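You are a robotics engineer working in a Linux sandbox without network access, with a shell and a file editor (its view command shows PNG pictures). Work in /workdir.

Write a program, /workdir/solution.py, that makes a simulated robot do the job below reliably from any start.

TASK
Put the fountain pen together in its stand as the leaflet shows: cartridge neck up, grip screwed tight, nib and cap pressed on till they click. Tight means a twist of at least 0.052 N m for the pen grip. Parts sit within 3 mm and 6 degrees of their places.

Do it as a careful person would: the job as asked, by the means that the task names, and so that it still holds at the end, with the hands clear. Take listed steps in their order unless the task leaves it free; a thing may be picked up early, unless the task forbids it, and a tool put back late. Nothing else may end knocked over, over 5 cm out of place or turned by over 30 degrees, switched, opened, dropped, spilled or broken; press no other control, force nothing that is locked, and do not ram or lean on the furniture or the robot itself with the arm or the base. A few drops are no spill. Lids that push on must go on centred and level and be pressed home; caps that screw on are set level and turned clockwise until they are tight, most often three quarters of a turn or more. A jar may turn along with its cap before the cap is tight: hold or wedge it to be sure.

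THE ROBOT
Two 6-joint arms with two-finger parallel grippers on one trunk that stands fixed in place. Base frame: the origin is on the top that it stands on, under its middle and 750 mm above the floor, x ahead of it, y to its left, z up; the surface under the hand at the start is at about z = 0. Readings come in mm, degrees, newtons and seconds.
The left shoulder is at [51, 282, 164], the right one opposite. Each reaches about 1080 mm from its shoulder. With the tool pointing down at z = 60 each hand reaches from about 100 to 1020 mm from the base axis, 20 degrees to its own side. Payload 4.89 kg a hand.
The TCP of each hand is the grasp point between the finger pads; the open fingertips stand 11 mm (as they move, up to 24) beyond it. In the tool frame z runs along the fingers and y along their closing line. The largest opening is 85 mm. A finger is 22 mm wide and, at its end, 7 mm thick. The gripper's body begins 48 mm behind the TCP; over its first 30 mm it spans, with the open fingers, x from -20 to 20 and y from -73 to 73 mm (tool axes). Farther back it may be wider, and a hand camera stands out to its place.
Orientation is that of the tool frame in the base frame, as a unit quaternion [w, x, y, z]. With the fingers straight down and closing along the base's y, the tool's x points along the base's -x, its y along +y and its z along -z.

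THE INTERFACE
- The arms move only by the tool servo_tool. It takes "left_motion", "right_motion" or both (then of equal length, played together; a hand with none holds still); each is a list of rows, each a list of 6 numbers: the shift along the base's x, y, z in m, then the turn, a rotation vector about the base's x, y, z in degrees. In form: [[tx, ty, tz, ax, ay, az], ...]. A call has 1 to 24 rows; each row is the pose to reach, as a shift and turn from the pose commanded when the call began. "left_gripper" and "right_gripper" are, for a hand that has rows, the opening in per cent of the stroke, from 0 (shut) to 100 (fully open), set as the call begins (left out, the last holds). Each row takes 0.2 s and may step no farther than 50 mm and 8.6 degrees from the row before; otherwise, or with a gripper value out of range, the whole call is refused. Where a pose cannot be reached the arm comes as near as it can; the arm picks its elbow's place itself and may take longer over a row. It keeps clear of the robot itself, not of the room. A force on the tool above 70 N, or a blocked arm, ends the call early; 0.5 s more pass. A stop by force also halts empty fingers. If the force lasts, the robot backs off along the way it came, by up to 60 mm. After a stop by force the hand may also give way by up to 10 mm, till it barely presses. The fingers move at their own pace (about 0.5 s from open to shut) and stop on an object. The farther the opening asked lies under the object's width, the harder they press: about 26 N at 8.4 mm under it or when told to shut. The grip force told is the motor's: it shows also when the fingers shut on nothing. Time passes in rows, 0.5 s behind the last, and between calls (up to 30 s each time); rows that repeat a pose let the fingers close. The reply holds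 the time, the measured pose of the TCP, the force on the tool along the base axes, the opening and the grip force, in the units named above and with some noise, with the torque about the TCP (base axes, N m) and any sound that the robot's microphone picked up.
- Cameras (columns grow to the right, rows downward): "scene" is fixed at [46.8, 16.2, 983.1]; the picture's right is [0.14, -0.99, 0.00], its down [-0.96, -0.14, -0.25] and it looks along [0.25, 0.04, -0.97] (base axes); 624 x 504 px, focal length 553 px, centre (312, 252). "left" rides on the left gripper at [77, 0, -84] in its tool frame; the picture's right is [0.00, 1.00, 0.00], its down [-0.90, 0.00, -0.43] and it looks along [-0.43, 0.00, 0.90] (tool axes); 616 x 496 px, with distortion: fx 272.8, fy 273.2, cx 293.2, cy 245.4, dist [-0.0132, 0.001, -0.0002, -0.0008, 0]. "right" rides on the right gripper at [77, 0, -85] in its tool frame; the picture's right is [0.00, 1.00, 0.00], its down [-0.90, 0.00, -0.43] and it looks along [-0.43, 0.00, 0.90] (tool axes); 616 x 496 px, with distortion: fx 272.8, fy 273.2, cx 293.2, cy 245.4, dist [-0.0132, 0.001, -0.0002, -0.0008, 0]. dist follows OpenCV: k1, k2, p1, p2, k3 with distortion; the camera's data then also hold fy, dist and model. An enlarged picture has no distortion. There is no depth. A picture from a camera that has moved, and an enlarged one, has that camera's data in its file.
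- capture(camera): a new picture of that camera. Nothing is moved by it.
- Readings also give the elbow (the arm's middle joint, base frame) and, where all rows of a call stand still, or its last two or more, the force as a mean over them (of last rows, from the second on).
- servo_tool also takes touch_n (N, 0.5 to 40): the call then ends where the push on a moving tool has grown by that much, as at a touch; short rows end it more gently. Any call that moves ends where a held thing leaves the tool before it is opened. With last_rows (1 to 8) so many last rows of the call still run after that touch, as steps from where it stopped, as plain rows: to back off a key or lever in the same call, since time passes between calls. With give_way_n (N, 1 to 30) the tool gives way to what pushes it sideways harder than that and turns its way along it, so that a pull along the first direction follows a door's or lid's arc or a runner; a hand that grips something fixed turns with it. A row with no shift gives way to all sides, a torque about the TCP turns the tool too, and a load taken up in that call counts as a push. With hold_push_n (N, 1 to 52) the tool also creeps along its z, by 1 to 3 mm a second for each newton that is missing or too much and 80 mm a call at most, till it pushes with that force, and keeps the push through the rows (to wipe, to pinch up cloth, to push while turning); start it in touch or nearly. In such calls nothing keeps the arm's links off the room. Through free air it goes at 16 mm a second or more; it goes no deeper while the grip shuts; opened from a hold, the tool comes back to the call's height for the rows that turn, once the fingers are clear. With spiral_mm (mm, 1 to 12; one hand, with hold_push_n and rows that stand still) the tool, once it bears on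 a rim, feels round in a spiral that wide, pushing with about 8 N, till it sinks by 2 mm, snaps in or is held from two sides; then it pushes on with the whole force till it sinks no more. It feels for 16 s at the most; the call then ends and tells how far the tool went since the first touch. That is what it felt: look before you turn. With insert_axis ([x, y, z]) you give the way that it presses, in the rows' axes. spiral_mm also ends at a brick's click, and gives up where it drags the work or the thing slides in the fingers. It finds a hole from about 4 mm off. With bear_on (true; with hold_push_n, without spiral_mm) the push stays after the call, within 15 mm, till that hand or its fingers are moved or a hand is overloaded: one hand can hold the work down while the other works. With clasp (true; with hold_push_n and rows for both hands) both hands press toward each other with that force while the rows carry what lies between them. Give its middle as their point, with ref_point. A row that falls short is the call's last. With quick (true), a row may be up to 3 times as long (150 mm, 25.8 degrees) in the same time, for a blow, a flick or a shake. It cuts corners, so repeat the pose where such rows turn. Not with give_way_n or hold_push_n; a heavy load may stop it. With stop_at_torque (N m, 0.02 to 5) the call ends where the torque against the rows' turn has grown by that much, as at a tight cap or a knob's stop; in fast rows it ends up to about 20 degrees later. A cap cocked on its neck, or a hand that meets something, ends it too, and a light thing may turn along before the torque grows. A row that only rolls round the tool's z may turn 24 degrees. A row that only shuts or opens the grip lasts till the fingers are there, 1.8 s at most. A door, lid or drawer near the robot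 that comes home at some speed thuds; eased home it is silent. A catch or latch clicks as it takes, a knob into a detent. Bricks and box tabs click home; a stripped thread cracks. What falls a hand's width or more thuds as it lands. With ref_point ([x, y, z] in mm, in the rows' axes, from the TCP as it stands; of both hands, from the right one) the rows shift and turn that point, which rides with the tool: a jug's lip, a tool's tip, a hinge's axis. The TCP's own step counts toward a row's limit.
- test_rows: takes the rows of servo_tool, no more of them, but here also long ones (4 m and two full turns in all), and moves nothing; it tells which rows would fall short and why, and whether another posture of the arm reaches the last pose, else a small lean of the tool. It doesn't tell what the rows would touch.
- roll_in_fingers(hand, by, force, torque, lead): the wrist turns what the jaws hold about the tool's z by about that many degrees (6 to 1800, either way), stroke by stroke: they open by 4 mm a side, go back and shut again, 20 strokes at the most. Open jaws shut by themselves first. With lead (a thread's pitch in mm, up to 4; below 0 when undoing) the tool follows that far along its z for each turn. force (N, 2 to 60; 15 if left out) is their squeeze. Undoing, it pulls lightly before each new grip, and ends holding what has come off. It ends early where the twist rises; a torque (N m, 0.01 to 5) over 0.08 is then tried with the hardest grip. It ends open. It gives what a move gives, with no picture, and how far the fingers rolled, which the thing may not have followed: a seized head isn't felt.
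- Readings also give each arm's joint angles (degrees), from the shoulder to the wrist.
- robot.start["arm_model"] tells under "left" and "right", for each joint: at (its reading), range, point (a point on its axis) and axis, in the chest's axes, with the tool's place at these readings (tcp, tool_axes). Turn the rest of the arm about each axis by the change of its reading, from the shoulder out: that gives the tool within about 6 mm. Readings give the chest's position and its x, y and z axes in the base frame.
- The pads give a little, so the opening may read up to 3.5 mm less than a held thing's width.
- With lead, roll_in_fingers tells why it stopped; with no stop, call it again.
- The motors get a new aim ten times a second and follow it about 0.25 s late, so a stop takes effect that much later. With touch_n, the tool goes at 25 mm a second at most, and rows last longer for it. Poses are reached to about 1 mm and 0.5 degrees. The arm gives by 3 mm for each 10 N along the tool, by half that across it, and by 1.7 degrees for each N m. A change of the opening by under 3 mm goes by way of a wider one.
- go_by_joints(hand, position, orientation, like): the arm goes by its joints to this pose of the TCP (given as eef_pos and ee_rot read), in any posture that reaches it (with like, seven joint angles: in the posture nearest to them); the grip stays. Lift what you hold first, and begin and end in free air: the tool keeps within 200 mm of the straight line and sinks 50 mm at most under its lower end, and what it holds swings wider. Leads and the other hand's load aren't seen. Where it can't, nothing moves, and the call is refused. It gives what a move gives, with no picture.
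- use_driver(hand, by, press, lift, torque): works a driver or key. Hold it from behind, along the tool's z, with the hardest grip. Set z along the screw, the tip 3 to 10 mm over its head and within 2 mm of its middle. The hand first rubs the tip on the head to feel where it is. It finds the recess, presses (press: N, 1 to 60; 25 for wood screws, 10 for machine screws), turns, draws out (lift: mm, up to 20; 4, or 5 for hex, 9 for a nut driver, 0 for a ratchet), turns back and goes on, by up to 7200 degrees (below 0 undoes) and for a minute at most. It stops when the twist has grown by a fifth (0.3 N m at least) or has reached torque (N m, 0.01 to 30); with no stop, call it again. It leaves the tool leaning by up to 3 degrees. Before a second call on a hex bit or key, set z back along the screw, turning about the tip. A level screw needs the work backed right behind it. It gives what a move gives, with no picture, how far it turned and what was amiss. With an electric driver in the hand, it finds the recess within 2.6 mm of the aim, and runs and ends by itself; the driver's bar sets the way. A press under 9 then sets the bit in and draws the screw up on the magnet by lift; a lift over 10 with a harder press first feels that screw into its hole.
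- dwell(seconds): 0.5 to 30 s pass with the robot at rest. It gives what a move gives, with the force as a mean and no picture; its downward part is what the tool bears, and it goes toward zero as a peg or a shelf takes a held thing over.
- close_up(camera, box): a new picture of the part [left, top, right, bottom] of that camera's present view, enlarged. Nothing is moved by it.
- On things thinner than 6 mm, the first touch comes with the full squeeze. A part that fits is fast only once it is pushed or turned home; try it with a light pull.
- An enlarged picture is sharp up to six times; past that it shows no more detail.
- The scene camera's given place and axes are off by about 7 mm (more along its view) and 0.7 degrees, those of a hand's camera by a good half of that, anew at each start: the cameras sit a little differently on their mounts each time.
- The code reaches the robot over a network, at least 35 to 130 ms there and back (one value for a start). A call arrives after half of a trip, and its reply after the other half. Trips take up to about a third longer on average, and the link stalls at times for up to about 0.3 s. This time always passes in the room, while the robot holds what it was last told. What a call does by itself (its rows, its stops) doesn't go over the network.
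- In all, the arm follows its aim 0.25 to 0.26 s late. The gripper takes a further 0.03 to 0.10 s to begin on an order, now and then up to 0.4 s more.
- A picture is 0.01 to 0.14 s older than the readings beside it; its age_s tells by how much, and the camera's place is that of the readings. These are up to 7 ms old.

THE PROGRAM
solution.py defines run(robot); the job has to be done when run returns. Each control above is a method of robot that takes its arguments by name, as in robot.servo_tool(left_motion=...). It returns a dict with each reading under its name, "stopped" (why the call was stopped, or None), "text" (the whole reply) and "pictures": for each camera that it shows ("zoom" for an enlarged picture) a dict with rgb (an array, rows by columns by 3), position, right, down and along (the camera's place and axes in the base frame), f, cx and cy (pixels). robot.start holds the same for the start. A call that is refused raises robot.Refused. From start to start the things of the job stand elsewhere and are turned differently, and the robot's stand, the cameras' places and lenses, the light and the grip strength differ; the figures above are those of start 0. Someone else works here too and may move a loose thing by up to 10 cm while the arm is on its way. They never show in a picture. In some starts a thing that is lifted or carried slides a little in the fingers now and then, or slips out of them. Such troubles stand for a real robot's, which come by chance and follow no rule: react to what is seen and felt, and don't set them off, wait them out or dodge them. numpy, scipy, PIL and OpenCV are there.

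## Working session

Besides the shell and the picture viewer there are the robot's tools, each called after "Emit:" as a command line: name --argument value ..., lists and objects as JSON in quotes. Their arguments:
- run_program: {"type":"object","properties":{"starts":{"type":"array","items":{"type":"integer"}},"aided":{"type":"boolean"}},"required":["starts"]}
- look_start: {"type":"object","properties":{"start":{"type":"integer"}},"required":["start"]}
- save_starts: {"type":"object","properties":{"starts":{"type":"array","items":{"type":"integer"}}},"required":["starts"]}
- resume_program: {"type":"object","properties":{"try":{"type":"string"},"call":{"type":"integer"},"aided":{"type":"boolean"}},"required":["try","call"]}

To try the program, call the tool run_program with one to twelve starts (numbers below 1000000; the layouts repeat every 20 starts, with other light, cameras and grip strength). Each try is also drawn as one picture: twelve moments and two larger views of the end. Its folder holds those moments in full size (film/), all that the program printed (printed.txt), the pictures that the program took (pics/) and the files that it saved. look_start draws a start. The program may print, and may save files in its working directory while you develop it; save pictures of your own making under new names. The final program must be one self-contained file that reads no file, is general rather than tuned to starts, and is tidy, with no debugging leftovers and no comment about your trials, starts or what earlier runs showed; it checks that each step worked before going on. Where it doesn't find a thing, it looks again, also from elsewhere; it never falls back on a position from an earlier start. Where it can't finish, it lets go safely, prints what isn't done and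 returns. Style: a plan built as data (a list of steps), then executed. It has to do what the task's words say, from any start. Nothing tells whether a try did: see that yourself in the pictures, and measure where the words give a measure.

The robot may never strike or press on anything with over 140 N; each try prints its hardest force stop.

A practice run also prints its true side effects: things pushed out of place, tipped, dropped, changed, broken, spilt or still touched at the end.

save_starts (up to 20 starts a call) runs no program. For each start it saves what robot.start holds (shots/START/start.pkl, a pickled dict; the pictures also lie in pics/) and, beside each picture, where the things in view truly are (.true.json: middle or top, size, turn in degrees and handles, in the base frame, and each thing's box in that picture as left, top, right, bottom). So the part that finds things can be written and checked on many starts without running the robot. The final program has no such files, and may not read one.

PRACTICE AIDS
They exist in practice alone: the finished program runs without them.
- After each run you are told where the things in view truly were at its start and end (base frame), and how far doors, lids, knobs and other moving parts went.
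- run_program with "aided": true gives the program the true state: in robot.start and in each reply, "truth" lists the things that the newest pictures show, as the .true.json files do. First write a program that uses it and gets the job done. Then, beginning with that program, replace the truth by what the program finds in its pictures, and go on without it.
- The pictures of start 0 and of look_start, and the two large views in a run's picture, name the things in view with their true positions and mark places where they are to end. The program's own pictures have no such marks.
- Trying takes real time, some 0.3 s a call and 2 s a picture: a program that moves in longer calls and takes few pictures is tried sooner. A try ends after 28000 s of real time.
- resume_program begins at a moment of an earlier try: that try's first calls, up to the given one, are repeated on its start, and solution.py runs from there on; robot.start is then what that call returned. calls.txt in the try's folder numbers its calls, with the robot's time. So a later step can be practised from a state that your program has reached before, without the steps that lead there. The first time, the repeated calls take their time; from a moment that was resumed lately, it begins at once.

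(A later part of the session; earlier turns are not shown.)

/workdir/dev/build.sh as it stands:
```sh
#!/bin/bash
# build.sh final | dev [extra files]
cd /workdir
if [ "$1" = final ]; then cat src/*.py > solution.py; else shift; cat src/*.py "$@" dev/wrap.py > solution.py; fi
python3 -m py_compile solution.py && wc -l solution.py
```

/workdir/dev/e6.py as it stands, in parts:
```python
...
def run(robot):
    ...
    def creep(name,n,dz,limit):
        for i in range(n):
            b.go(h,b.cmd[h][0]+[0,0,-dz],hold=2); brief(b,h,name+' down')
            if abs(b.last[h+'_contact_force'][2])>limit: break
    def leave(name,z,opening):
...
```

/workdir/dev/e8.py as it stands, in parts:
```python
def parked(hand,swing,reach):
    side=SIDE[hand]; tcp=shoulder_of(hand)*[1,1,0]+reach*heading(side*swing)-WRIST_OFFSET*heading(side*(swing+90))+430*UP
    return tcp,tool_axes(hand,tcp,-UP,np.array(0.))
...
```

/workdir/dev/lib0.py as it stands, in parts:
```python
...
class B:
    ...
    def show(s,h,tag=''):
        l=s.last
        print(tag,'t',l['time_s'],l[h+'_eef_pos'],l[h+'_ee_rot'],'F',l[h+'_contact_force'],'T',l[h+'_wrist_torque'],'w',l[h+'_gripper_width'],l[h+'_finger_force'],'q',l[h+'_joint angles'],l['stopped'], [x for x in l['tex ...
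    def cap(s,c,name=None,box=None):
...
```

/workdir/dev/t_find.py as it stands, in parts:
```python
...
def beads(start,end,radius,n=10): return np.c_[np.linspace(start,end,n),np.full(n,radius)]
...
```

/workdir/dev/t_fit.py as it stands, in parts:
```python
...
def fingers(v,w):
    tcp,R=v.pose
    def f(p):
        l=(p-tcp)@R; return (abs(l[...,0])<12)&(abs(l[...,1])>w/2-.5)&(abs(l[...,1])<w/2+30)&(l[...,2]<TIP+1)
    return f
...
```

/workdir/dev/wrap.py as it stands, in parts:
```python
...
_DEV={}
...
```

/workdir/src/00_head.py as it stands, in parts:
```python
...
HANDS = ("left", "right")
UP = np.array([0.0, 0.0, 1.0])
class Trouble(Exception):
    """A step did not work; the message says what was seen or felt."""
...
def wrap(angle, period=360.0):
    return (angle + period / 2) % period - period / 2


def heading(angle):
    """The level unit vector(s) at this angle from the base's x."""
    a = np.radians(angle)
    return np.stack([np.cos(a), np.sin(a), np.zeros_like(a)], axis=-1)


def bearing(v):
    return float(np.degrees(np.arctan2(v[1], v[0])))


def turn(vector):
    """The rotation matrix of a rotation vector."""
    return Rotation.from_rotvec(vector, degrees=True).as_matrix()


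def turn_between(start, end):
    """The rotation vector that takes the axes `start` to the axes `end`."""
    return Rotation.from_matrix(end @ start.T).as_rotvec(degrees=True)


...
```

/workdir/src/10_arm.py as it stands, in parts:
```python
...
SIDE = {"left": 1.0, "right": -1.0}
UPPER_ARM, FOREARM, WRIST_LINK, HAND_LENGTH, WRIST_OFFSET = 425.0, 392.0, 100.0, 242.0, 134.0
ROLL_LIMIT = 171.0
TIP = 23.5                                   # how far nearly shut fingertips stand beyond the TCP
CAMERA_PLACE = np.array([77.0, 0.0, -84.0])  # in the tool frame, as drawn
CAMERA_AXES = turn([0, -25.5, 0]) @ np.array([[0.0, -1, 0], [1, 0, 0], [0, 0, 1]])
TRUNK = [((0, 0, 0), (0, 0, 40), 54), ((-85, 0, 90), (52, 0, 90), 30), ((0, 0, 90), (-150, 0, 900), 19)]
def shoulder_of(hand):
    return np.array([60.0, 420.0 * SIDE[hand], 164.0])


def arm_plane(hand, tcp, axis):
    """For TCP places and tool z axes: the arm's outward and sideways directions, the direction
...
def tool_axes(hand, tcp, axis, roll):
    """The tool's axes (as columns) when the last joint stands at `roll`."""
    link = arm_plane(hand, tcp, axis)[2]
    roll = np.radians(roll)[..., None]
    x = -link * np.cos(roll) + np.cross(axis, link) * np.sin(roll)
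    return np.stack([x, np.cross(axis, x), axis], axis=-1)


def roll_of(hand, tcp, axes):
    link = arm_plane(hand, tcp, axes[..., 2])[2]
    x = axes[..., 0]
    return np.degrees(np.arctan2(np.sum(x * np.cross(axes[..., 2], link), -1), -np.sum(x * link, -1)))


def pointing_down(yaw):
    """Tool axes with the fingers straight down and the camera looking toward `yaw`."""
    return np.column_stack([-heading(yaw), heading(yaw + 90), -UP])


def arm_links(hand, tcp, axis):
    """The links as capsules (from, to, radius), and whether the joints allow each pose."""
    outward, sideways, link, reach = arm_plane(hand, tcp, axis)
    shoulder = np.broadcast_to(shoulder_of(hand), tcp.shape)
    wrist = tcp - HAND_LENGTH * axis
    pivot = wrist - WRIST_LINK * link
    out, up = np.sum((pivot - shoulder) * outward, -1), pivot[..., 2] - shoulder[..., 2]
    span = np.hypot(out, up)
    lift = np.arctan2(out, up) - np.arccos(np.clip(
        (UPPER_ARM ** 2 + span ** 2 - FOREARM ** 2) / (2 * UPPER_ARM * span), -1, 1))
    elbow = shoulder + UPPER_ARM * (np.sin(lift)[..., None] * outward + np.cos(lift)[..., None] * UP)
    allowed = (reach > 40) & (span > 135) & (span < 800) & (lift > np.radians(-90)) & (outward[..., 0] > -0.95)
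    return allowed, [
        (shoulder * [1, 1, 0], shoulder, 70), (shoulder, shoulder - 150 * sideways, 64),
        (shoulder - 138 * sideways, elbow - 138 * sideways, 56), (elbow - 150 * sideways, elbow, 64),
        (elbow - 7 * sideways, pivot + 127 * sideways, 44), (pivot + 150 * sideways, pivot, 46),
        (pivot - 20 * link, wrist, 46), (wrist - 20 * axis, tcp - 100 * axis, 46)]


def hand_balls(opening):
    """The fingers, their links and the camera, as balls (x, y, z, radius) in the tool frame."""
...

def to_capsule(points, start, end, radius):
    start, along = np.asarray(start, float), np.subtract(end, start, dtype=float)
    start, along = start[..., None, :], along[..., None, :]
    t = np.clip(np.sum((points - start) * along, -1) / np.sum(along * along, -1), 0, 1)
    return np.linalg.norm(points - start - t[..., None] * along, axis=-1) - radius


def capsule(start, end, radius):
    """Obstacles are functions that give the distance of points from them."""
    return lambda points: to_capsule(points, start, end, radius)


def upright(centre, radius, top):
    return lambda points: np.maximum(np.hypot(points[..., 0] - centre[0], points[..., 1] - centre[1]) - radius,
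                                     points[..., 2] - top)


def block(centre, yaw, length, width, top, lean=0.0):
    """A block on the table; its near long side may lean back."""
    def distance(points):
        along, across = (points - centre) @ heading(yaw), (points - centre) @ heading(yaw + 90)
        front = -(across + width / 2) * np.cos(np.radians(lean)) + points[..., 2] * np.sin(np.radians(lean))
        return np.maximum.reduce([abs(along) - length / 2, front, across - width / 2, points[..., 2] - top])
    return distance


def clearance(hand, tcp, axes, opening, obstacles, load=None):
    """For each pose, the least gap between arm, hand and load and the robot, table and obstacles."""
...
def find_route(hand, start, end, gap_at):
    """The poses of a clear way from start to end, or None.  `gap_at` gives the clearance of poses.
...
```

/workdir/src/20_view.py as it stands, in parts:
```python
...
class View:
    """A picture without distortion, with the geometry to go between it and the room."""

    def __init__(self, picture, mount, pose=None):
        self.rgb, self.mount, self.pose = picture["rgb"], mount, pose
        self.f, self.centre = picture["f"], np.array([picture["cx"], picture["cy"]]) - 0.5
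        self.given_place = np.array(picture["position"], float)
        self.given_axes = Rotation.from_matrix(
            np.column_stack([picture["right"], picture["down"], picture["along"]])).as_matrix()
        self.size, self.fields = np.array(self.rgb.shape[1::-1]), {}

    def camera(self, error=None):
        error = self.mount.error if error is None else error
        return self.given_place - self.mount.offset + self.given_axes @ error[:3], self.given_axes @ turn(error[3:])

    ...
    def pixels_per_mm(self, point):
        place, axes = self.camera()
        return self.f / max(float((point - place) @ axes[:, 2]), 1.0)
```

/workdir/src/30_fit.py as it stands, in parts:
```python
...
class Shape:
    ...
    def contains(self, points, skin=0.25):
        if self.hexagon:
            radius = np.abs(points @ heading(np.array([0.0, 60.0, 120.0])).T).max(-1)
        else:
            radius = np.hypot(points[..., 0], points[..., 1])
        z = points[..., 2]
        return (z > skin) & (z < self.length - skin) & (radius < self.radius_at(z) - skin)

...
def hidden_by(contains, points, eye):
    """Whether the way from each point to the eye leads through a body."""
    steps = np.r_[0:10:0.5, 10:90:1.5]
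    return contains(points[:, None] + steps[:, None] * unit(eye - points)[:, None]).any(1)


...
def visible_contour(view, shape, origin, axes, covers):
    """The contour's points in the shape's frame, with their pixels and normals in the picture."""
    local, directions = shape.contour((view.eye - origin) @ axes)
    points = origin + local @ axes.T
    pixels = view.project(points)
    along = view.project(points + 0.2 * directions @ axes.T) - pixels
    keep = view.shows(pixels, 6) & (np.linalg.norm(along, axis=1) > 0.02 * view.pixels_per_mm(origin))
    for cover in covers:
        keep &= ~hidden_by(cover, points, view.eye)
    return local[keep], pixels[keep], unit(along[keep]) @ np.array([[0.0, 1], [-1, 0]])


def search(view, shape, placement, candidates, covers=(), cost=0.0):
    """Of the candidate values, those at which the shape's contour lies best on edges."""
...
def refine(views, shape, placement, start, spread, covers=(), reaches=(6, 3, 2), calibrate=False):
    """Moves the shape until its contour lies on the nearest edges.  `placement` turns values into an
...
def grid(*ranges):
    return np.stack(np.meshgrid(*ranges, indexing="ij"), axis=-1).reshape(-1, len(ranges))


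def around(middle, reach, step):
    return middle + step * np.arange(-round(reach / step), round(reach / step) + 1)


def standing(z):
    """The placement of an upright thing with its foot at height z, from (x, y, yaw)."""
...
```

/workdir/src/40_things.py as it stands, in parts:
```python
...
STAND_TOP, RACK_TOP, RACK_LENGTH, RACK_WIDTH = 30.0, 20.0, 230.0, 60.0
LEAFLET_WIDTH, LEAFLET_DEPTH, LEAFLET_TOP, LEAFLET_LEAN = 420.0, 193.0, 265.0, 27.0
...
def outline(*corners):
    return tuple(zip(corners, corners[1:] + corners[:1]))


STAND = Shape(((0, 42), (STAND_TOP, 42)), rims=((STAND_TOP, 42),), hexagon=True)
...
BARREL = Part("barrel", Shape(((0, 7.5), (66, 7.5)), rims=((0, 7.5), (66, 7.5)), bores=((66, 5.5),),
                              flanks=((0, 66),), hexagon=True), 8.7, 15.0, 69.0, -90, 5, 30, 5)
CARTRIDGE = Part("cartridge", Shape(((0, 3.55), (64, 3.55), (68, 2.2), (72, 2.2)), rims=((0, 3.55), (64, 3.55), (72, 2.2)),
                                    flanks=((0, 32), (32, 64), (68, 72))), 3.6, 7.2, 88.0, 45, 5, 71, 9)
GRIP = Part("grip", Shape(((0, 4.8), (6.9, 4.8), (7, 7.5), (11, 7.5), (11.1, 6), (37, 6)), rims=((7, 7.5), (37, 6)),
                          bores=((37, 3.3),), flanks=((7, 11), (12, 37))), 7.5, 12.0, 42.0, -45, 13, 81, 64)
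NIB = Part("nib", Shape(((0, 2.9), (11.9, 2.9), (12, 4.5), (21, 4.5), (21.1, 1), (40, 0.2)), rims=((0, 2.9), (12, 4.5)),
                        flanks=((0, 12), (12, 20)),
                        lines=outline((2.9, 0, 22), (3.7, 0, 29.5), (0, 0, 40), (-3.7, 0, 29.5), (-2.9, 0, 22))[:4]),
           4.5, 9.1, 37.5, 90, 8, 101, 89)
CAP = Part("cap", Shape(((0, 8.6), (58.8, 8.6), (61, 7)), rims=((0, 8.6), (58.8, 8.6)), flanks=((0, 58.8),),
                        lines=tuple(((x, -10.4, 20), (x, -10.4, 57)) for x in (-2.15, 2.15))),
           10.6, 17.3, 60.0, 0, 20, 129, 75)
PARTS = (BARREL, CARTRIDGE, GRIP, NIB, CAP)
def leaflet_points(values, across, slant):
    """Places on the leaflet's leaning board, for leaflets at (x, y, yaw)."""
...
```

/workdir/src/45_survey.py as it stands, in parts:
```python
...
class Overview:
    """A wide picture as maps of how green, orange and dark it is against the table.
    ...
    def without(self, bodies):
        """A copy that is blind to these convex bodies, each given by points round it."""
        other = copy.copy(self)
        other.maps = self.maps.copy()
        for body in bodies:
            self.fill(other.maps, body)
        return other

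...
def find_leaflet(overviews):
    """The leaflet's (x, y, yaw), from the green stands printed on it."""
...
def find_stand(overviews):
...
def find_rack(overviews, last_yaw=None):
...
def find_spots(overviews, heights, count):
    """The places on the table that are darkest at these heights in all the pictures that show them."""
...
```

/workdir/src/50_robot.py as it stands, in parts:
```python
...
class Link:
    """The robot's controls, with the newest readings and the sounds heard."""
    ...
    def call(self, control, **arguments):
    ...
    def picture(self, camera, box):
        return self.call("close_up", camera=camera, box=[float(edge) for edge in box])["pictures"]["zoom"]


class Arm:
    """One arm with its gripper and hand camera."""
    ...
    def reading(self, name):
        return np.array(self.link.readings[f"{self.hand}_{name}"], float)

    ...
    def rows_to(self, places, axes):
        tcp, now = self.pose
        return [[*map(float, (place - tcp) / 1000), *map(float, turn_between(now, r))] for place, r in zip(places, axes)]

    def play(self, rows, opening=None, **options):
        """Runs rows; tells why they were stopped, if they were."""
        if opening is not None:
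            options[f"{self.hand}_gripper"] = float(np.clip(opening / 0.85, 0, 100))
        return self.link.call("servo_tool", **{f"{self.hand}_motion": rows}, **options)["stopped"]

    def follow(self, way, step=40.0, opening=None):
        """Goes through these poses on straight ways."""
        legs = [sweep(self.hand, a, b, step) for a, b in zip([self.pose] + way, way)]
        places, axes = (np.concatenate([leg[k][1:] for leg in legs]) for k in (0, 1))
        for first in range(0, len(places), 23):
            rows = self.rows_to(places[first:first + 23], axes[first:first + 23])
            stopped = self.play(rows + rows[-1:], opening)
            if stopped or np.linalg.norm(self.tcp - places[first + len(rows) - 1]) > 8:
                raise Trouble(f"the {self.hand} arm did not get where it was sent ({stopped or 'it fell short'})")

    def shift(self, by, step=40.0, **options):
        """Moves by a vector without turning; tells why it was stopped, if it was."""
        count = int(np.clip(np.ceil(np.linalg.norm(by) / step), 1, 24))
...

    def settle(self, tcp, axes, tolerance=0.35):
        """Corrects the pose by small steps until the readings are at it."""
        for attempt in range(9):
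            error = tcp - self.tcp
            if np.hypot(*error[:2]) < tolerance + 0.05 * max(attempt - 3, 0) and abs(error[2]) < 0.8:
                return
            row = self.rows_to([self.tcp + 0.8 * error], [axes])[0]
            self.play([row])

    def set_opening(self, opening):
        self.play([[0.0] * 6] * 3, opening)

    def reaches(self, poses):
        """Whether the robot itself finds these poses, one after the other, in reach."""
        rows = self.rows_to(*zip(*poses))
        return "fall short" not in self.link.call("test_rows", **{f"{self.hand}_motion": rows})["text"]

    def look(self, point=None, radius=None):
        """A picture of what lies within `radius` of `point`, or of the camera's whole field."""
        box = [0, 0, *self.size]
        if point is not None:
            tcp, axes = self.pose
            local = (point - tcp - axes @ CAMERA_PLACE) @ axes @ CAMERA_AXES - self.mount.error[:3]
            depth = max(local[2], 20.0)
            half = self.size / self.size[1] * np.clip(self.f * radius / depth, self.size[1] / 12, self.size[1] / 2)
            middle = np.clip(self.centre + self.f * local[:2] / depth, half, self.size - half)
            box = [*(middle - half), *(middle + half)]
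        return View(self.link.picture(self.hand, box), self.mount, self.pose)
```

```bash
cd /workdir; python3 - <<'E'
import re
p='src/10_arm.py'; s=open(p).read()
a=s.index('def upright(centre'); b=s.index('def block(')
s=s[:a]+'''def cylinder(foot, axis, length, radius):
    def distance(points):
        along = (points - foot) @ axis
        return np.maximum.reduce([np.linalg.norm(points - foot - along[..., None] * axis, axis=-1) - radius,
                                  -along, along - length])
    return distance


'''+s[b:]
s=s.replace('''def to_capsule(''','''def beads(start, end, radius, count=10):
    """A capsule as a row of balls."""
    return np.column_stack([np.linspace(start, end, count), np.full(count, radius)])


def in_gripper(points, opening):
    """Whether points in the tool frame lie in the fingers or the gripper's body, or next to the pads."""
    x, y, z = np.moveaxis(np.abs(points) * [1, 1, 0] + points * [0, 0, 1], -1, 0)
    back = TIP + 1 - z
    finger = (back > 0) & (x < np.where(back < 30, 12, 20)) & (y > opening / 2 - 0.5) & (y < opening / 2 + 9 + 0.8 * back)
    return (z > -75) & (finger | (z < -40) & (x < 30) & (y < 73))


def to_capsule(''',1)
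s=s.replace('''def arm_links(''','''def swung_out(hand, swing, reach):
    """A pose high over the table, with the arm swung out to its own side by this angle."""
    side = SIDE[hand]
    tcp = (shoulder_of(hand) * [1, 1, 0] + reach * heading(side * swing)
           - WRIST_OFFSET * heading(side * (swing + 90)) + HIGH * UP)
    return tcp, tool_axes(hand, tcp, -UP, np.array(0.0))


def arm_links(''',1)
s=s.replace('''ROLL_LIMIT = 171.0
''','''ROLL_LIMIT = 171.0
HIGH = 430.0                                 # the TCP's height where it is over everything on the table
PARKING = ((0, 330), (30, 330), (60, 330), (90, 430), (120, 500))  # swing and reach on the way aside
''')
open(p,'w').write(s)

p='src/30_fit.py'; s=open(p).read()
s=s.replace('''    steps = np.r_[0:10:0.5, 10:90:1.5]
''','''    steps = np.r_[0:10:0.5, 10:90:1.5, 90:330:3]
''')
s+='''

def near(origin, axes):
    """The placement of a thing near this pose, from a shift and a turn about its foot in its own axes."""
    def placement(values):
        return origin + values[..., :3] @ axes.T, axes @ turn(values[..., 3:])
    return placement


def body(contains, origin, axes):
    """A cover: a function that tells which points of the room lie in a body at this pose."""
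    return lambda points: contains((points - origin) @ axes)


def below(z):
    return lambda points: points[..., 2] < z
'''
open(p,'w').write(s)

p='src/40_things.py'; s=open(p).read()
s=s.replace('3.6, 7.2, 88.0, 45, 5, 71, 9)','3.6, 7.2, 76.0, 45, 5, 71, 9)')
open(p,'w').write(s)

p='src/20_view.py'; s=open(p).read()
s=s.replace('def __init__(self, picture, mount, pose=None):\n        self.rgb, self.mount, self.pose = picture["rgb"], mount, pose','def __init__(self, picture, mount, pose=None, covers=()):\n        self.rgb, self.mount, self.pose, self.covers = picture["rgb"], mount, pose, list(covers)')
open(p,'w').write(s)
p='src/30_fit.py'; s=open(p).read()
s=s.replace('    for cover in covers:\n','    for cover in [*view.covers, *covers]:\n')
open(p,'w').write(s)

p='src/50_robot.py'; s=open(p).read()
s=s.replace('''        for first in range(0, len(places), 23):
            rows = self.rows_to(places[first:first + 23], axes[first:first + 23])
            stopped = self.play(rows + rows[-1:], opening)
            if stopped or np.linalg.norm(self.tcp - places[first + len(rows) - 1]) > 8:''','''        for first in range(0, len(places), 21):
            rows = self.rows_to(places[first:first + 21], axes[first:first + 21])
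            stopped = self.play(rows + rows[-1:], opening)
            if stopped or np.linalg.norm(self.tcp - places[first + len(rows) - 1]) > 8:''')
a=s.index('    def settle('); b=s.index('    def set_opening')
s=s[:a]+'''    def settle(self, tcp, axes, tolerance=0.3, point=(0.0, 0.0, 0.0)):
        """Corrects the pose by small steps until a point of the tool frame is where this pose puts it."""
        for attempt in range(10):
            error = tcp + axes @ point - self.tcp - self.axes @ point
            if np.hypot(*error[:2]) < tolerance + 0.05 * max(attempt - 4, 0) and abs(error[2]) < 0.8:
                return
            askew = np.linalg.norm(turn_between(self.axes, axes)) > 0.6 and attempt < 3
            row = self.rows_to([tcp], [axes])[0] if askew else [*map(float, 0.0008 * error), 0.0, 0.0, 0.0]
            self.play([row])

    def roll(self, by, step, **options):
        """Turns about the tool's z, clockwise from above; tells why it was stopped, if it was."""
        count = int(np.ceil(abs(by) / step))
        return self.play([[0.0, 0.0, 0.0, *map(float, self.axes[:, 2] * by * (i + 1) / count)]
                          for i in range(count)], **options)

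    def twist(self, count):
        """The mean of some readings of the torque that works against a clockwise turn."""
        readings = []
        for _ in range(count):
            self.link.call("dwell", seconds=0.5)
            readings.append(-self.reading("wrist_torque") @ self.axes[:, 2])
        return float(np.mean(readings))

'''+s[b:]
a=s.index('    def reaches('); b=s.index('    def look(')
s=s[:a]+s[b:]
s=s.replace('''        return View(self.link.picture(self.hand, box), self.mount, self.pose)
''','''        opening = self.opening
        return View(self.link.picture(self.hand, box), self.mount, self.pose,
                    [body(lambda points: in_gripper(points, opening), *self.pose)])

    def balls(self):
        """The arm and the hand as balls in the base frame."""
        tcp, axes = self.pose
        hand = hand_balls(self.opening)
        return np.vstack([np.column_stack([tcp + hand[:, :3] @ axes.T, hand[:, 3]])]
                         + [beads(*link) for link in arm_links(self.hand, tcp, axes[:, 2])[1]])
''')
open(p,'w').write(s)
E
cat > src/60_bench.py <<'E'
# ---------------------------------------------------------------- what is known of the table

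class Bench:
    """Where things were last seen.  Leaflet, stand and rack are (x, y, yaw); parts are (foot, axes)."""

    def __init__(self):
        self.leaflet = self.stand = self.rack = None
        self.racked = [part for part in PARTS if part is not GRIP]
        self.loose = {}     # parts on the table
        self.in_pen = []    # parts that have been put in
        self.done = []      # of those, the ones that are home
        self.doubts = []    # dark spots that may be a part

    def pose_of(self, part):
        if part in self.in_pen:
            return standing(part.seat_z)(self.stand)
        if part in self.racked:
            origin, axes = standing(part.rack_z)(self.rack)
            return origin + part.slot * axes[:, 0], axes
        return self.loose.get(part)

    def placed(self, without=None):
        return [(part, *self.pose_of(part)) for part in PARTS if part is not without and self.pose_of(part) is not None]

    def forget(self, part):
        self.loose.pop(part, None)
        for group in (self.racked, self.in_pen, self.done):
            if part in group:
                group.remove(part)

    def highest(self):
        """The height of the tallest thing that the hand has to pass over."""
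        return max([STAND_TOP, GRIP.shape.length] + [origin[2] + part.shape.length * axes[2, 2]
                                                      for part, origin, axes in self.placed()])

    def obstacles(self, without=(), unseen_leaflet=False):
        if self.leaflet is None:
            return [block(np.array([500.0, 0, 0]), -90, 1400, 800, LEAFLET_TOP + 10)]
        found = [block(self.leaflet * [1, 1, 0], self.leaflet[2], LEAFLET_WIDTH + 24, LEAFLET_DEPTH + 20,
                       LEAFLET_TOP + 10, LEAFLET_LEAN)]
        if self.rack is not None:
            found.append(block(self.rack * [1, 1, 0], self.rack[2], RACK_LENGTH + 2, RACK_WIDTH + 2, RACK_TOP))
        if self.stand is not None:
            found.append(cylinder(self.stand * [1, 1, 0], UP, STAND_TOP, 48.5))
        return found + [cylinder(origin, axes[:, 2], part.shape.length, part.radius)
                        for part, origin, axes in self.placed() if part not in without]

    def covers(self, without=None):
        """The bodies that may hide a part, the stand or the rack from a camera."""
        found = [below(-0.3)] + [body(part.shape.contains, origin, axes) for part, origin, axes in self.placed(without)]
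        if without in self.racked:
            found.append(below(RACK_TOP - 0.3))
        return found + [below(STAND_TOP - 0.3)] * (without in self.in_pen)

    def leaflet_hull(self):
        board = leaflet_points(self.leaflet, np.array([-1, 1, 1, -1]) * (LEAFLET_WIDTH / 2 + 10), np.array([-8, -8, 305, 305]))
        return np.vstack([board, board * [1, 1, 0]])

    def hulls(self):
        """Points round the stand, the rack and each part whose place is known."""
        def box(origin, axes, length, width, height):
            return origin + grid([-length / 2, length / 2], [-width / 2, width / 2], [0, height]) @ axes.T

        ring = self.stand * [1, 1, 0] + 52 * heading(np.arange(0, 360, 30.0))
        return ([np.vstack([ring, ring + STAND_TOP * UP]),
                 box(*standing(0)(self.rack), RACK_LENGTH + 8, RACK_WIDTH + 8, RACK_TOP)]
                + [box(origin, axes, 2 * part.radius + 6, 2 * part.radius + 6, part.shape.length + 3)
                   for part, origin, axes in self.placed()])


E
cat > src/70_job.py <<'E'
# ---------------------------------------------------------------- the job

SURE = 0.55         # the support from which a fit counts as the thing itself
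ROOM = 2.0          # the least gap that the hand keeps from things
SPREAD = 16.0       # how much wider than a part the fingers open
TIGHT = 0.085       # N m; the twist aimed at, safely over the 0.052 asked for


@dataclass
class Hold:
    """A part in the fingers: its foot and axes in the tool frame."""
    part: Part
    foot: np.ndarray
    axes: np.ndarray

    def balls(self):
        part = self.part
        ends = [self.foot + height * self.axes[:, 2] for height in (part.radius, part.shape.length - part.radius)]
        return beads(*ends, part.radius)

    def pose(self, tcp, axes):
        return tcp + axes @ self.foot, axes @ self.axes

    def tool_for(self, origin, axes):
        """The tool's pose(s) with the part at this pose or these poses."""
        tool = axes @ self.axes.T
        return origin - tool @ self.foot, tool


class Job:
    def __init__(self, robot):
        self.link, self.bench = Link(robot), Bench()
        self.arms = {hand: Arm(self.link, hand) for hand in HANDS}
        self.arm, self.parked, self.hold = None, set(), None

    # ---- getting about

    def gaps(self, hand, tcp, axes, opening, without=(), hold=None):
        """The clearance of poses of one arm, with the other one out of its way if it is not yet in use."""
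        other = self.arms[HANDS[1 - HANDS.index(hand)]]
        place, tool = swung_out(other.hand, *PARKING[-1]) if other is self.arm else other.pose
        obstacles = self.bench.obstacles(without) + [capsule(*link) for link in arm_links(other.hand, place, tool[:, 2])[1]]
        obstacles.append(capsule(place, place - 100 * tool[:, 2], 110))
        return clearance(hand, tcp, axes, opening, obstacles, hold and hold.balls())

    def travel(self, pose, opening=None):
        arm = self.arm
        width = max(arm.opening, opening or 0)
        way = find_route(arm.hand, arm.pose, pose, lambda tcp, axes: self.gaps(arm.hand, tcp, axes, width, hold=self.hold))
        if way is None:
            raise Trouble(f"the {arm.hand} arm has no clear way to {np.round(pose[0])}")
        arm.follow(way[1:], step=25.0 if self.hold else 40.0, opening=opening)

    def rise(self, height):
        """Lifts the hand straight up until all of it, and what it holds, is over this height."""
        tcp, axes = self.arm.pose
        if (lift := height - self.lowest(tcp, axes)) > 1:
            self.arm.follow([(tcp + min(lift, 30) * UP, axes)], step=8.0)
            if lift > 31:
                self.arm.follow([(tcp + lift * UP, axes)], step=25.0)

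    def lowest(self, tcp, axes):
        balls = np.vstack([hand_balls(0)] + ([self.hold.balls()] if self.hold else []))
        return float(np.min(tcp[2] + balls[:, :3] @ axes[2] - balls[:, 3]))

    def park(self):
        arm = self.arm
        swing = SIDE[arm.hand] * bearing(arm_plane(arm.hand, arm.tcp, arm.axes[:, 2])[0])
        way = [swung_out(arm.hand, *stop) for stop in PARKING if stop[0] > min(swing, 60) - 15]
        self.travel(way[0])
        arm.follow(way[1:])
        self.parked.add(arm.hand)
        self.arm = None

    def use(self, hand):
        """Brings this arm over the table, with the other one out of its way and its camera calibrated."""
        if self.arm is not self.arms[hand]:
            if self.arm is not None:
                self.rise(self.bench.highest() + 15)
                self.park()
            self.arm = self.arms[hand]
        if hand in self.parked:
            self.arm.follow([swung_out(hand, *stop) for stop in PARKING[-2::-1]])
            self.parked.remove(hand)
        if self.bench.stand is not None and not self.arm.mount.calibrated:
            self.calibrate()

    def clear_the_view(self):
        """Lifts both hands and swings the left arm aside."""
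        for arm in self.arms.values():
            if arm.hand not in self.parked:
                arm.follow([(np.r_[arm.tcp[:2], HIGH], arm.axes)])
        if "left" not in self.parked:
            self.arm = self.arms["left"]
            self.park()
        self.use("right")

    # ---- looking

    def overview(self, x, y, z, lean):
        self.travel((np.array([x, y, z], float), turn([0, lean, 0]) @ pointing_down(0)))
        balls = [arm.balls() for arm in self.arms.values()] + [beads(*part) for part in TRUNK]
        if self.hold:
            held = self.hold.balls()
            balls.append(np.column_stack([self.arm.tcp + held[:, :3] @ self.arm.axes.T, held[:, 3]]))
        return Overview(self.arm.look(), np.vstack(balls))

    def survey(self):
        """Finds the leaflet, the stand, the rack and the loose parts, from more places if need be."""
        bench, overviews = self.bench, []
        if bench.leaflet is not None:
            self.rise(bench.highest() + 15)
        for stops in SURVEYS:
            overviews += [self.overview(*stop) for stop in stops[bench.leaflet is not None:]]
            if bench.leaflet is None:
                bench.leaflet = find_leaflet(overviews)
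                if bench.leaflet is None:
                    missing = "leaflet"
                    continue
            table = [overview.without([bench.leaflet_hull()]) for overview in overviews]
            stand, rack = find_stand(table), find_rack(table, None if bench.rack is None else bench.rack[2])
            if stand is None or rack is None:
                missing = "stand" if stand is None else "rack"
                continue
            bench.stand, bench.rack, bench.loose = stand, rack, {}
            if not self.arm.mount.calibrated:
                self.calibrate()
                bench.rack = find_rack(table, rack[2])
            missing = self.find_loose([overview.without(bench.hulls()) for overview in table])
            if not missing:
                return
        raise Trouble(f"the {missing} is not to be seen")

    def find_loose(self, overviews):
        """Looks closely at the dark spots on the table; names a part that none of them is."""
        bench = self.bench
        wanted = [part for part in PARTS if bench.pose_of(part) is None and not (self.hold and self.hold.part is part)]
        for spot in find_spots(overviews, (6, 14, 22, 30), 6) if wanted else ():
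            if not self.hover_near(spot):
                continue
            view = self.arm.look(np.r_[spot, 15], 45)
            for part in wanted:
                fit = self.fit_upright(view, part, np.r_[spot, 0.0], 0.0, 14)
                if fit.support > SURE:
                    bench.loose[part] = fit.origin, fit.axes
                    wanted.remove(part)
                    break
            if not wanted:
                break
        return wanted[0].name if wanted else None

    def hover_near(self, place):
        """Goes to where the camera looks down on this place; tells whether there is room for that."""
        arm, yaws = self.arm, np.arange(-180, 180, 15.0)
        axes = np.array([pointing_down(yaw) for yaw in yaws])
        for ahead, extra in itertools.product((20, 60, -40), (0, 60)):
            tcp = np.r_[place[:2], 0] + ahead * heading(yaws)
            tcp[:, 2] = self.bench.highest() + 20 + extra - self.lowest(np.zeros(3), axes[0])
            gaps = self.gaps(arm.hand, tcp, axes, max(arm.opening, 30), hold=self.hold)
            if gaps.max() > 12:
                best = np.argmax(np.minimum(gaps, 18) - abs(wrap(yaws - bearing(-arm.axes[:, 0]))) / 60)
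                self.travel((tcp[best], axes[best]))
                return True
        return False

    def fit_upright(self, view, part, foot, yaw, reach):
        covers, placement, step = self.bench.covers(part), standing(foot[2]), 2.4 / view.pixels_per_mm(foot)
        yaws = around(yaw, 24, 6) if part.shape.hexagon else [yaw]
        rough = search(view, part.shape, placement, grid(around(foot[0], reach, step), around(foot[1], reach, step), yaws), covers)
        return refine([view], part.shape, placement, rough, (2, 2, 6), covers)

    def calibrate(self):
        """Looks at the stand from several sides and heights, and fits the camera's mount to its outline."""
        arm, bench, views = self.arm, self.bench, []
        rolls = np.arange(-160, 161, 10.0)
        for share, ahead, rise in ((0.5, 0, 60), (0.0, 45, 0), (0.25, 40, 110), (0.75, 20, 0), (1.0, 45, 110)):
            centre = np.tile(np.r_[bench.stand[:2], bench.highest() + 45 + rise], (len(rolls), 1))
            axes = tool_axes(arm.hand, centre, np.tile(-UP, (len(rolls), 1)), rolls)
            tcp = centre - ahead * axes[..., 0]
            free = np.flatnonzero(self.gaps(arm.hand, tcp, axes, 30) > 15)
            if len(free):
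                choice = free[round(share * (len(free) - 1))]
                self.travel((tcp[choice], axes[choice]), opening=30)
                views.append(arm.look(np.r_[bench.stand[:2], STAND_TOP], 62))
        if len(views) < 3:
            raise Trouble(f"the {arm.hand} camera cannot be brought over the stand")
        arm.mount.error = np.zeros(6)
        arm.mount.offset = np.mean([v.given_place - v.pose[0] - v.pose[1] @ CAMERA_PLACE for v in views], axis=0)
        fit = refine(views, STAND, standing(0), bench.stand, (8, 8, 5), bench.covers(),
                     reaches=(40, 20, 10, 5, 3, 2), calibrate=True)
        if fit.support < 0.7:
            arm.mount.error, bench.stand = np.zeros(6), None
            raise Trouble("the stand's outline is not where it was seen before")
        bench.stand, arm.mount.calibrated = fit.values, True

    def see_stand(self):
        """Checks from where the hand is that the stand has not been moved, and takes its exact place."""
        bench, view = self.bench, self.arm.look(np.r_[self.bench.stand[:2], STAND_TOP], 62)
        covers = bench.covers() + ([body(self.hold.part.shape.contains, *self.hold.pose(*view.pose))] if self.hold else [])
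        fit = refine([view], STAND, standing(0), bench.stand, (4, 4, 4), covers, reaches=(16, 8, 3, 2))
        if fit.support < SURE:
            bench.stand = None
            raise Trouble("the stand is not where it was")
        bench.stand = fit.values

    def see(self, part, reach):
        """The pose of a standing part, if it is within reach of where it was."""
        origin, axes = self.bench.pose_of(part)
        view = self.arm.look(origin + 0.6 * part.shape.length * UP, 32 + reach)
        fit = self.fit_upright(view, part, origin, bearing(axes[:, 0]), reach)
        return (fit.origin, fit.axes) if fit.support > SURE else None

    def see_hold(self):
        """Measures how the part sits in the fingers."""
        arm, hold = self.arm, self.hold
        shape, (origin, axes) = hold.part.shape, hold.pose(*arm.pose)
        view = arm.look(origin + 0.55 * shape.length * axes[:, 2], 14 + 0.2 * shape.length)
        fit = refine([view], shape, near(origin, axes), np.zeros(6), (1, 1, 0.02, 1, 1, 5), self.bench.covers(hold.part), reaches=(12, 6, 3, 2))
        _dbg("hold", hold.part.name, np.round(fit.values, 2), round(fit.support, 2))
        hold.foot, hold.axes = (fit.origin - arm.tcp) @ arm.axes, arm.axes.T @ fit.axes

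    # ---- fetching a part

    def grasps(self, part, origin, axes):
        """The ways to hold a part that stands at this pose, with how much each is to be avoided."""
        yaw = bearing(axes[:, 0])
        if part.shape.hexagon:
            turns = np.arange(30, 390, 60)
        else:
            turns = np.add.outer([90, 270], [0, -15, 15, -30, 30] if part is CAP else np.arange(-90, 90, 10)).ravel()
        for by, higher in itertools.product(turns, (0, 5) if part is GRIP else (0,)):
            tool = pointing_down(yaw + by)
            yield Hold(part, (part.hold + higher) * UP, tool.T @ axes), higher / 2 + abs(wrap(by - 90)) / 90 * (part in (NIB, CAP))

    def seats(self, hand, hold):
        """The tool's poses with the held part in its seat, turned each way that fits, and their clearance."""
        part, stand = hold.part, self.bench.stand
        turns = np.arange(0, 360, 15.0 if part in (CARTRIDGE, GRIP) else 60.0)
        tcp, axes = hold.tool_for(*standing(part.seat_z)(stand + np.outer(turns, [0, 0, 1])))
        tcp = tcp + self.short_of_seat(hold) * UP
        gaps = [self.gaps(hand, tcp + z * UP, axes, part.width + SPREAD, PARTS) for z in (0, 50, 100)]
        return tcp, axes, np.minimum.reduce(gaps)

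    def short_of_seat(self, hold):
        """How far over its seat a part has to be let go, for the fingers to stay clear of the barrel."""
        if hold.part is not CARTRIDGE:
            return 0.0
        tcp, axes = hold.tool_for(*standing(CARTRIDGE.seat_z)(self.bench.stand))
        tips = tcp[2] + TIP * axes[2, 2] - 11 * abs(axes[2, 0])
        return max(CARTRIDGE.entry_z + 2.5 - tips, 0.0)

    def choose_grasp(self, part, origin, axes, hands=HANDS):
        """The arm and the hold that leave the most room, both at the part and at its seat."""
        holds, costs = zip(*self.grasps(part, origin, axes))
        tcp, tools = map(np.array, zip(*[hold.tool_for(origin, axes) for hold in holds]))
        options = []
        for hand in hands:
            gaps = np.minimum.reduce([self.gaps(hand, tcp - back * tools[..., 2], tools, part.width + SPREAD, [part])
                                      for back in (0, 20, 45, 90)])
            at_seat = self.seats(hand, holds[0])[2].max()
            scores = (np.minimum(gaps, 12) + min(at_seat, 15) - np.array(costs) - abs(roll_of(hand, tcp, tools)) / 80
                      + 6 * (self.arms[hand] is self.arm))
            options += [(score, hand, hold) for score, gap, hold in zip(scores, gaps, holds) if min(gap, at_seat) > ROOM]
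        if not options:
            raise Trouble(f"neither arm has room to take the {part.name} to the stand")
        return max(options, key=lambda option: option[0])[1:]

    def fetch(self, part):
        bench, opening = self.bench, part.width + SPREAD
        if bench.stand is None or bench.pose_of(part) is None:
            self.survey()
        hand, hold = self.choose_grasp(part, *bench.pose_of(part))
        self.use(hand)
        arm, (tcp, axes) = self.arm, hold.tool_for(*bench.pose_of(part))
        self.travel((tcp + max(bench.highest() + 15 - self.lowest(tcp, axes), 0) * UP, axes), opening)
        pose = self.see(part, 9)
        if pose is None:
            bench.stand = None
            raise Trouble(f"the {part.name} is not where it was")
        if part in bench.racked:
            bench.rack[:2] += (pose[0] - bench.pose_of(part)[0])[:2]
        else:
            bench.loose[part] = pose
        hold = self.choose_grasp(part, *pose, hands=[hand])[1]
        tcp, axes = hold.tool_for(*pose)
        over = tcp + (part.shape.length - part.hold + TIP + 6) * UP
        self.travel((np.r_[over[:2], arm.tcp[2]], axes))
        arm.follow([(over, axes)], step=20.0)
        self.lower(tcp, axes)
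        if (pose := self.see(part, 4)) is None:
            bench.stand = None
            raise Trouble(f"the {part.name} is not between the fingers")
        arm.settle(*hold.tool_for(*pose), tolerance=0.4)
        self.close_on(part)
        self.hold = Hold(part, (pose[0] - arm.tcp) @ arm.axes, arm.axes.T @ pose[1])
        self.see_hold()
        top = bench.highest()
        bench.forget(part)
        self.rise(max(RACK_TOP + 20, bench.highest()) + 15)

    def lower(self, tcp, axes):
        """Takes the open fingers down round a part, stopping at any touch."""
        arm = self.arm
        if arm.shift(tcp - arm.tcp, step=5.0, touch_n=6):
            raise Trouble("the fingers met something on their way down")

    def close_on(self, part):
        arm = self.arm
        arm.play([[0.0] * 6] * 5, opening=0)
        if abs(arm.opening - part.width) > 2.2:
            width = arm.opening
            arm.set_opening(part.width + SPREAD)
            raise Trouble(f"the fingers shut to {width:.1f} mm, which is not the {part.name}'s width")

    def let_go(self):
        part, self.hold = self.hold.part, None
        self.arm.set_opening(part.width + SPREAD)
        self.rise(self.bench.highest() + 15)

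    # ---- the steps

    def put_in(self, part):
        """Fetches a part and lowers it into the stand or onto the pen."""
        bench = self.bench
        if self.hold is None:
            self.fetch(part)
        elif bench.stand is None:
            self.survey()
        arm, hold = self.arm, self.hold
        tcp, axes, gaps = self.seats(arm.hand, hold)
        best = np.argmax(np.minimum(gaps, 20) - abs(roll_of(arm.hand, tcp, axes) - roll_of(arm.hand, *arm.pose)) / 40)
        if gaps[best] < ROOM:
            raise Trouble(f"the {arm.hand} arm has no room at the stand")
        yaw = bearing((axes[best] @ hold.axes)[:, 0])
        mouth = max([STAND_TOP] + [p.seat_z + p.shape.length for p in bench.in_pen])
        over = hold.tool_for(*standing(max(mouth + 34, bench.highest() + 15))([*bench.stand[:2], yaw]))
        self.travel(over)
        self.see_stand()
        centre = bench.stand[:2]
        if (base := {CARTRIDGE: BARREL, GRIP: BARREL, NIB: GRIP, CAP: GRIP}.get(part)) is not None:
            if (pose := self.see(base, 3)) is None:
                raise Trouble(f"the {base.name} is not to be seen in the stand")
            centre = pose[0][:2]
        _dbg("seat", part.name, np.round(bench.stand, 2), np.round(centre - bench.stand[:2], 2))
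        self.see_hold()
        if part not in (CARTRIDGE, GRIP):
            yaw += wrap(bench.stand[2] - yaw, 60)
        start = hold.tool_for(*standing(mouth + 3)([*centre, yaw]))
        arm.follow([start], step=12.0)
        arm.settle(*start, tolerance=0.25, point=hold.foot)
        _dbg("settled", np.round(hold.pose(*arm.pose)[0][:2] - centre, 2))
        goal = part.seat_z + self.short_of_seat(hold) + {BARREL: 0.5, CARTRIDGE: 0, GRIP: 3, NIB: 3, CAP: 3}[part]
        self.feel_down(goal)
        depth = hold.pose(*arm.pose)[0][2]
        _dbg("entered", part.name, round(depth - goal, 1))
        if depth > goal + 2:
            self.rise(mouth + 15)
            raise Trouble(f"the {part.name} stopped {depth - goal:.0f} mm short of its place")
        bench.in_pen.append(part)
        if part in (BARREL, CARTRIDGE):
            self.let_go()
            if self.see(part, 3) is None:
                raise Trouble(f"the {part.name} is not to be seen in the stand")
            bench.done.append(part)

    def feel_down(self, goal):
        """Lowers the held part until its foot is at this height or it meets something."""
        arm = self.arm
        for length, step in ((10, 1.0), (None, 3.0), (None, 1.0)):
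            left = self.hold.pose(*arm.pose)[0][2] - goal
            way = min(length or left - (5 if step > 1 else 0), left)
            if way > 0.4 and arm.shift(-way * UP, step=step, touch_n=4):
                _dbg("touch", round(self.hold.pose(*arm.pose)[0][2], 1), arm.reading("contact_force"))
                if left - way > 8 or step > 1:
                    return

    def screw_tight(self, part):
        arm, bench = self.arm, self.bench
        centre = self.hold.pose(*arm.pose)[0][:2]
        rolls = np.arange(-165, 166, 5.0)
        tcp = np.tile(np.r_[centre, part.seat_z + part.hold + 3], (len(rolls), 1))
        axes = tool_axes(arm.hand, tcp, np.tile(-UP, (len(rolls), 1)), rolls)
        free = self.gaps(arm.hand, tcp, axes, part.width + 12, PARTS) > 8
        now = int(np.argmin(abs(rolls - roll_of(arm.hand, *arm.pose))))
        first = last = now
        while first > 0 and free[first - 1]:
            first -= 1
        while last < len(rolls) - 1 and free[last + 1]:
            last += 1
        sense = np.sign(turn_between(axes[0], axes[1]) @ -UP)
        begin, end = (rolls[first], rolls[last])[::int(sense)]
        _dbg("screw", begin, end, sense)
        turned, stopped = 0.0, False
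        while turned < 2000 and not stopped:
            left = (end - roll_of(arm.hand, *arm.pose)) * sense
            if left < 25:
                arm.set_opening(part.width + 12)
                while (back := (begin - roll_of(arm.hand, *arm.pose)) * sense) < -3:
                    arm.roll(max(back, -165), 20)
                arm.settle(tcp[0], tool_axes(arm.hand, tcp[0], -UP, np.array(begin)), tolerance=0.4)
                self.close_on(part)
                continue
            before = roll_of(arm.hand, *arm.pose)
            step = 10 if turned < 720 else 4
            stopped = arm.roll(min(left, 165, 24 * step), step, hold_push_n=4, stop_at_torque=0.07)
            turned += (roll_of(arm.hand, *arm.pose) - before) * sense
            _dbg("turned", round(turned), np.round(arm.tcp, 1), arm.reading("contact_force"), arm.reading("wrist_torque")[2], stopped and stopped[:60])
        for i in range(12):
            twist = arm.twist(4)
            _dbg("twist", round(twist, 3), round(roll_of(arm.hand, *arm.pose), 1), arm.tcp[2], arm.reading("contact_force"))
            if twist > TIGHT:
                break
            arm.roll(2, 1)
        else:
            raise Trouble("the grip does not get tight")
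        arm.roll(-8, 2)
        self.let_go()
        pose = self.see(BARREL, 3)
        _dbg("barrel yaw", pose and round(wrap(bearing(pose[1][:, 0]) - bench.stand[2], 60), 1))
        bench.done.append(part)

    def press_home(self, part):
        arm, link = self.arm, self.link
        link.sounds.clear()
        for _ in range(16):
            arm.play([[0, 0, -0.001, 0, 0, 0]] * 3)
            push = arm.reading("contact_force")[2]
            _dbg("press", round(self.hold.pose(*arm.pose)[0][2], 1), arm.reading("contact_force"), link.sounds)
            if push > (8 if link.sounds else 20):
                break
        arm.shift((push * 0.3) * UP)
        self.let_go()
        pose = self.see(part, 3)
        _dbg("after", pose and np.round(pose[0][:2] - self.bench.stand[:2], 2))
        self.bench.done.append(part)

    def withdraw(self):
        self.rise(self.bench.highest() + 15)
        self.travel(swung_out(self.arm.hand, *PARKING[0]))


SURVEYS = (((300, 170, 360, -35), (300, 140, 330, 25.5), (300, -140, 330, 25.5)),
           ((300, 0, 400, -35), (230, 0, 360, 25.5), (330, 0, 400, 12)))


@dataclass(frozen=True)
class Step:
    what: str
    action: object
    parts: tuple = ()


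PLAN = [
    Step("clear the view", Job.clear_the_view),
    Step("find the stand, the rack and the parts", Job.survey),
    Step("stand the barrel in the stand", Job.put_in, (BARREL,)),
    Step("put the cartridge into the barrel, neck up", Job.put_in, (CARTRIDGE,)),
    Step("set the grip on the barrel", Job.put_in, (GRIP,)),
    Step("screw the grip tight", Job.screw_tight, (GRIP,)),
    Step("set the nib into the grip", Job.put_in, (NIB,)),
    Step("press the nib on till it clicks", Job.press_home, (NIB,)),
    Step("set the cap over the nib", Job.put_in, (CAP,)),
    Step("press the cap on till it clicks", Job.press_home, (CAP,)),
    Step("take the hands clear", Job.withdraw),
]


def run(robot):
    job = Job(robot)
    _DEV["arms"] = job.arms
    for step in PLAN:
        _NOTE[0] = step.what
        for attempt in range(3):
            try:
                step.action(job, *step.parts)
                break
            except Trouble as trouble:
                print(f"{step.what}: {trouble}")
                if job.hold and job.arm.opening < 2:
                    print("LOST"); job.hold = None; job.arm.look(); job.link.call("dwell", seconds=3); job.arm.look()
                    return
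        else:
            print(f"Not done: {step.what}")
            return
    print("The pen is put together.")
E
cat >> dev/wrap.py <<'E'
_DBG=[]
def _dbg(*a):
    r=_DEV.get('robot'); open('dbg.txt','a').write(f"#{r.n} t{r.last['time_s']:.0f} "+' '.join(str(x) for x in a)+'\n')
E
dev/build.sh dev
```

```text
1397 solution.py
```

Emit:
run_program --starts '[20]' --aided true

```text
start 20: the program ran to its end; ended at 405 s after 298 calls; force stops 0; side effects: fp cap is still touched; picture: runs/010_start20/film.png
truly, at the start (base frame, mm): pen stand middle [245.0, 182.0, 15.0], turned -38.0 degrees; pen barrel middle [264.0, 8.0, 38.0], turned -92.0 degrees; ink cartridge middle [260.0, -127.0, 41.0], turned -92.0 degrees; pen grip middle [337.0, 194.0, 19.0], turned -5.0 degrees; pen nib middle [258.0, -172.0, 28.0], turned -92.0 degrees; pen cap middle [260.0, -82.0, 51.0], turned -92.0 degrees; fountain pen leaflet middle [500.0, 205.0, 133.0], turned -81.0 degrees; pen parts rack middle [261.0, -82.0, 17.0], turned -92.0 degrees
truly, at the end (base frame, mm): pen stand middle [244.0, 182.0, 15.0], turned -39.0 degrees; pen barrel middle [244.0, 182.0, 38.0], turned -99.0 degrees; pen grip middle [244.0, 182.0, 83.0], turned -3.0 degrees; pen nib middle [244.0, 182.0, 109.0], turned -42.0 degrees; pen cap middle [243.0, 181.0, 174.0], turned -101.0 degrees; fountain pen leaflet middle [500.0, 205.0, 133.0], turned -81.0 degrees; pen parts rack middle [261.0, -82.0, 17.0], turned -92.0 degrees
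stand the barrel in the stand: the barrel stopped 21 mm short of its place
stand the barrel in the stand: the barrel stopped 21 mm short of its place
set the cap over the nib: the cap stopped 23 mm short of its place
set the cap over the nib: the cap stopped 23 mm short of its place
set the cap over the nib: the cap stopped 23 mm short of its place
Not done: set the cap over the nib
```

```bash
cd /workdir; cut -c1-150 runs/010_start20/dbg.txt; wc -l src/*.py
```

```text
#35 t68 hold barrel [ 0.07 -0.4  -0.   -0.57 -0.21  1.45] 0.73
#39 t74 seat barrel [244.52 182.12  22.05] [0. 0.]
#40 t74 hold barrel [-0.89  0.62 -0.    0.49  0.82  0.61] 0.78
#51 t85 settled [ 0.4  -0.28]
#52 t88 touch 26.5 [0.1 1.4 1.5]
#52 t88 entered barrel 21.0
#55 t91 seat barrel [244.53 182.42  22.01] [0. 0.]
#56 t91 hold barrel [-0.12  0.03 -0.    0.03 -0.06 -0.05] 0.74
#66 t101 settled [0.14 0.45]
#67 t103 touch 26.4 [0.2 0.9 0.3]
#67 t103 entered barrel 20.9
#70 t106 seat barrel [244.54 182.31  22.02] [0. 0.]
#71 t106 hold barrel [-0.08  0.26 -0.   -0.01  0.08  0.3 ] 0.83
#74 t111 settled [ 0.03 -0.24]
#77 t116 entered barrel 1.0
#93 t134 hold cartridge [ 0.21 -0.13  0.   -0.19 -0.23 -0.  ] 0.79
#98 t141 seat cartridge [244.39 182.02  22.02] [-0.02  0.08]
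#99 t141 hold cartridge [-0.08  0.48  0.    0.38  0.39  0.39] 0.9
#106 t148 settled [-0.25 -0.23]
#109 t156 entered cartridge -0.2
#123 t170 hold grip [-0.37  0.32 -0.    0.37  0.32  0.  ] 0.88
#128 t176 seat grip [244.45 182.17  21.98] [-0.05  0.07]
#129 t176 hold grip [ 0.11  0.19 -0.    0.34  0.04  1.82] 0.95
#139 t186 settled [ 0.21 -0.27]
#142 t191 entered grip 0.1
#142 t191 screw 165.0 -165.0 -1.0
#143 t195 turned 155 [244.2 182.  108.5] [-0.1 -0.2  4.1] 0.03 None
#152 t210 turned 320 [244.7 181.9 109.1] [ 0.3 -2.2  4.3] -0.03 None
#153 t214 turned 484 [244.9 182.  108.5] [-0.1  0.2  3.2] 0.0 None
#159 t227 turned 650 [245.4 182.  108.4] [ 0.1 -2.   3. ] -0.03 None
#160 t231 turned 814 [245.7 182.1 107.9] [ 1.2 -1.4  3.5] 0.0 None
#170 t248 turned 910 [244.6 182.2 109. ] [-0.8 -0.5  5.5] -0.02 None
#171 t254 turned 1006 [244.6 181.7 109. ] [1.5 1.  2.9] 0.0 None
#172 t259 turned 1076 [244.9 182.  109. ] [0.2 0.  0.7] 0.01 stopped in row 19 (right hand): the torque grew by the amoun
#176 t263 twist 0.033 -97.6 109.1 [ 1.2  0.3 -0.7]
#181 t268 twist 0.057 -99.7 109.1 [-0.3 -1.5  0.1]
#186 t274 twist 0.055 -101.6 109.1 [ 0.4 -0.2  0.4]
#191 t279 twist 0.083 -103.4 109.1 [-0.8 -0.5  1.5]
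#196 t285 twist 0.09 -105.5 109.1 [-0.8 -0.1  0.1]
#200 t289 barrel yaw -0.5
#218 t309 hold nib [-0.31 -0.23 -0.    0.77  0.43 -0.47] 0.77
#223 t316 seat nib [244.4  182.31  21.41] [0.05 0.27]
#224 t316 hold nib [0.15 0.61 0.   0.66 0.63 2.36] 0.55
#227 t320 settled [-0.1   0.19]
#229 t324 entered nib 0.4
#230 t326 press 91.5 [ 0.7 -0.2  1. ] []
#231 t327 press 90.3 [-0.1  0.1 -0.2] []
#232 t328 press 89.0 [ 0.5  0.5 -0.1] ['heard: snap']
#233 t329 press 88.8 [-0.3  0.6  2.7] ['heard: snap']
#234 t330 press 88.8 [0.2 0.3 2. ] ['heard: snap']
#235 t332 press 88.7 [0.3 0.6 5. ] ['heard: snap']
#236 t333 press 88.8 [ 0.1 -0.2  6.9] ['heard: snap']
#237 t334 press 88.8 [0.7 0.  9.5] ['heard: snap']
#242 t339 after [-0.62 -1.38]
#254 t352 hold cap [-0.28  0.8   0.    0.58 -0.15 -0.62] 0.82
#259 t359 seat cap [244.68 182.3   21.47] [ 0.16 -0.19]
#260 t359 hold cap [ 0.23  0.25  0.   -0.1   0.09  1.55] 0.82
#265 t365 settled [ 0.14 -0.09]
#267 t370 touch 100.9 [-0.2  0.4  0.8]
#267 t370 entered cap 22.9
#272 t374 seat cap [244.35 182.65  21.49] [ 0.34 -0.16]
#273 t374 hold cap [-0.46 -0.41  0.    0.1   0.21 -0.38] 0.85
#283 t384 settled [ 0.27 -0.01]
#285 t389 touch 101.0 [ 0.  -0.8  1. ]
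#285 t389 entered cap 23.0
#290 t393 seat cap [244.29 182.55  21.5 ] [ 0.32 -0.13]
#291 t393 hold cap [ 0.05 -0.21  0.   -0.09  0.    0.05] 0.87
#294 t397 settled [ 0.17 -0.15]
#296 t402 touch 101.1 [-0.2 -0.4  0.4]
#296 t402 entered cap 23.1
   60 src/00_head.py
  201 src/10_arm.py
   50 src/20_view.py
  201 src/30_fit.py
   54 src/40_things.py
  124 src/45_survey.py
  124 src/50_robot.py
   70 src/60_bench.py
  485 src/70_job.py
 1369 total
```

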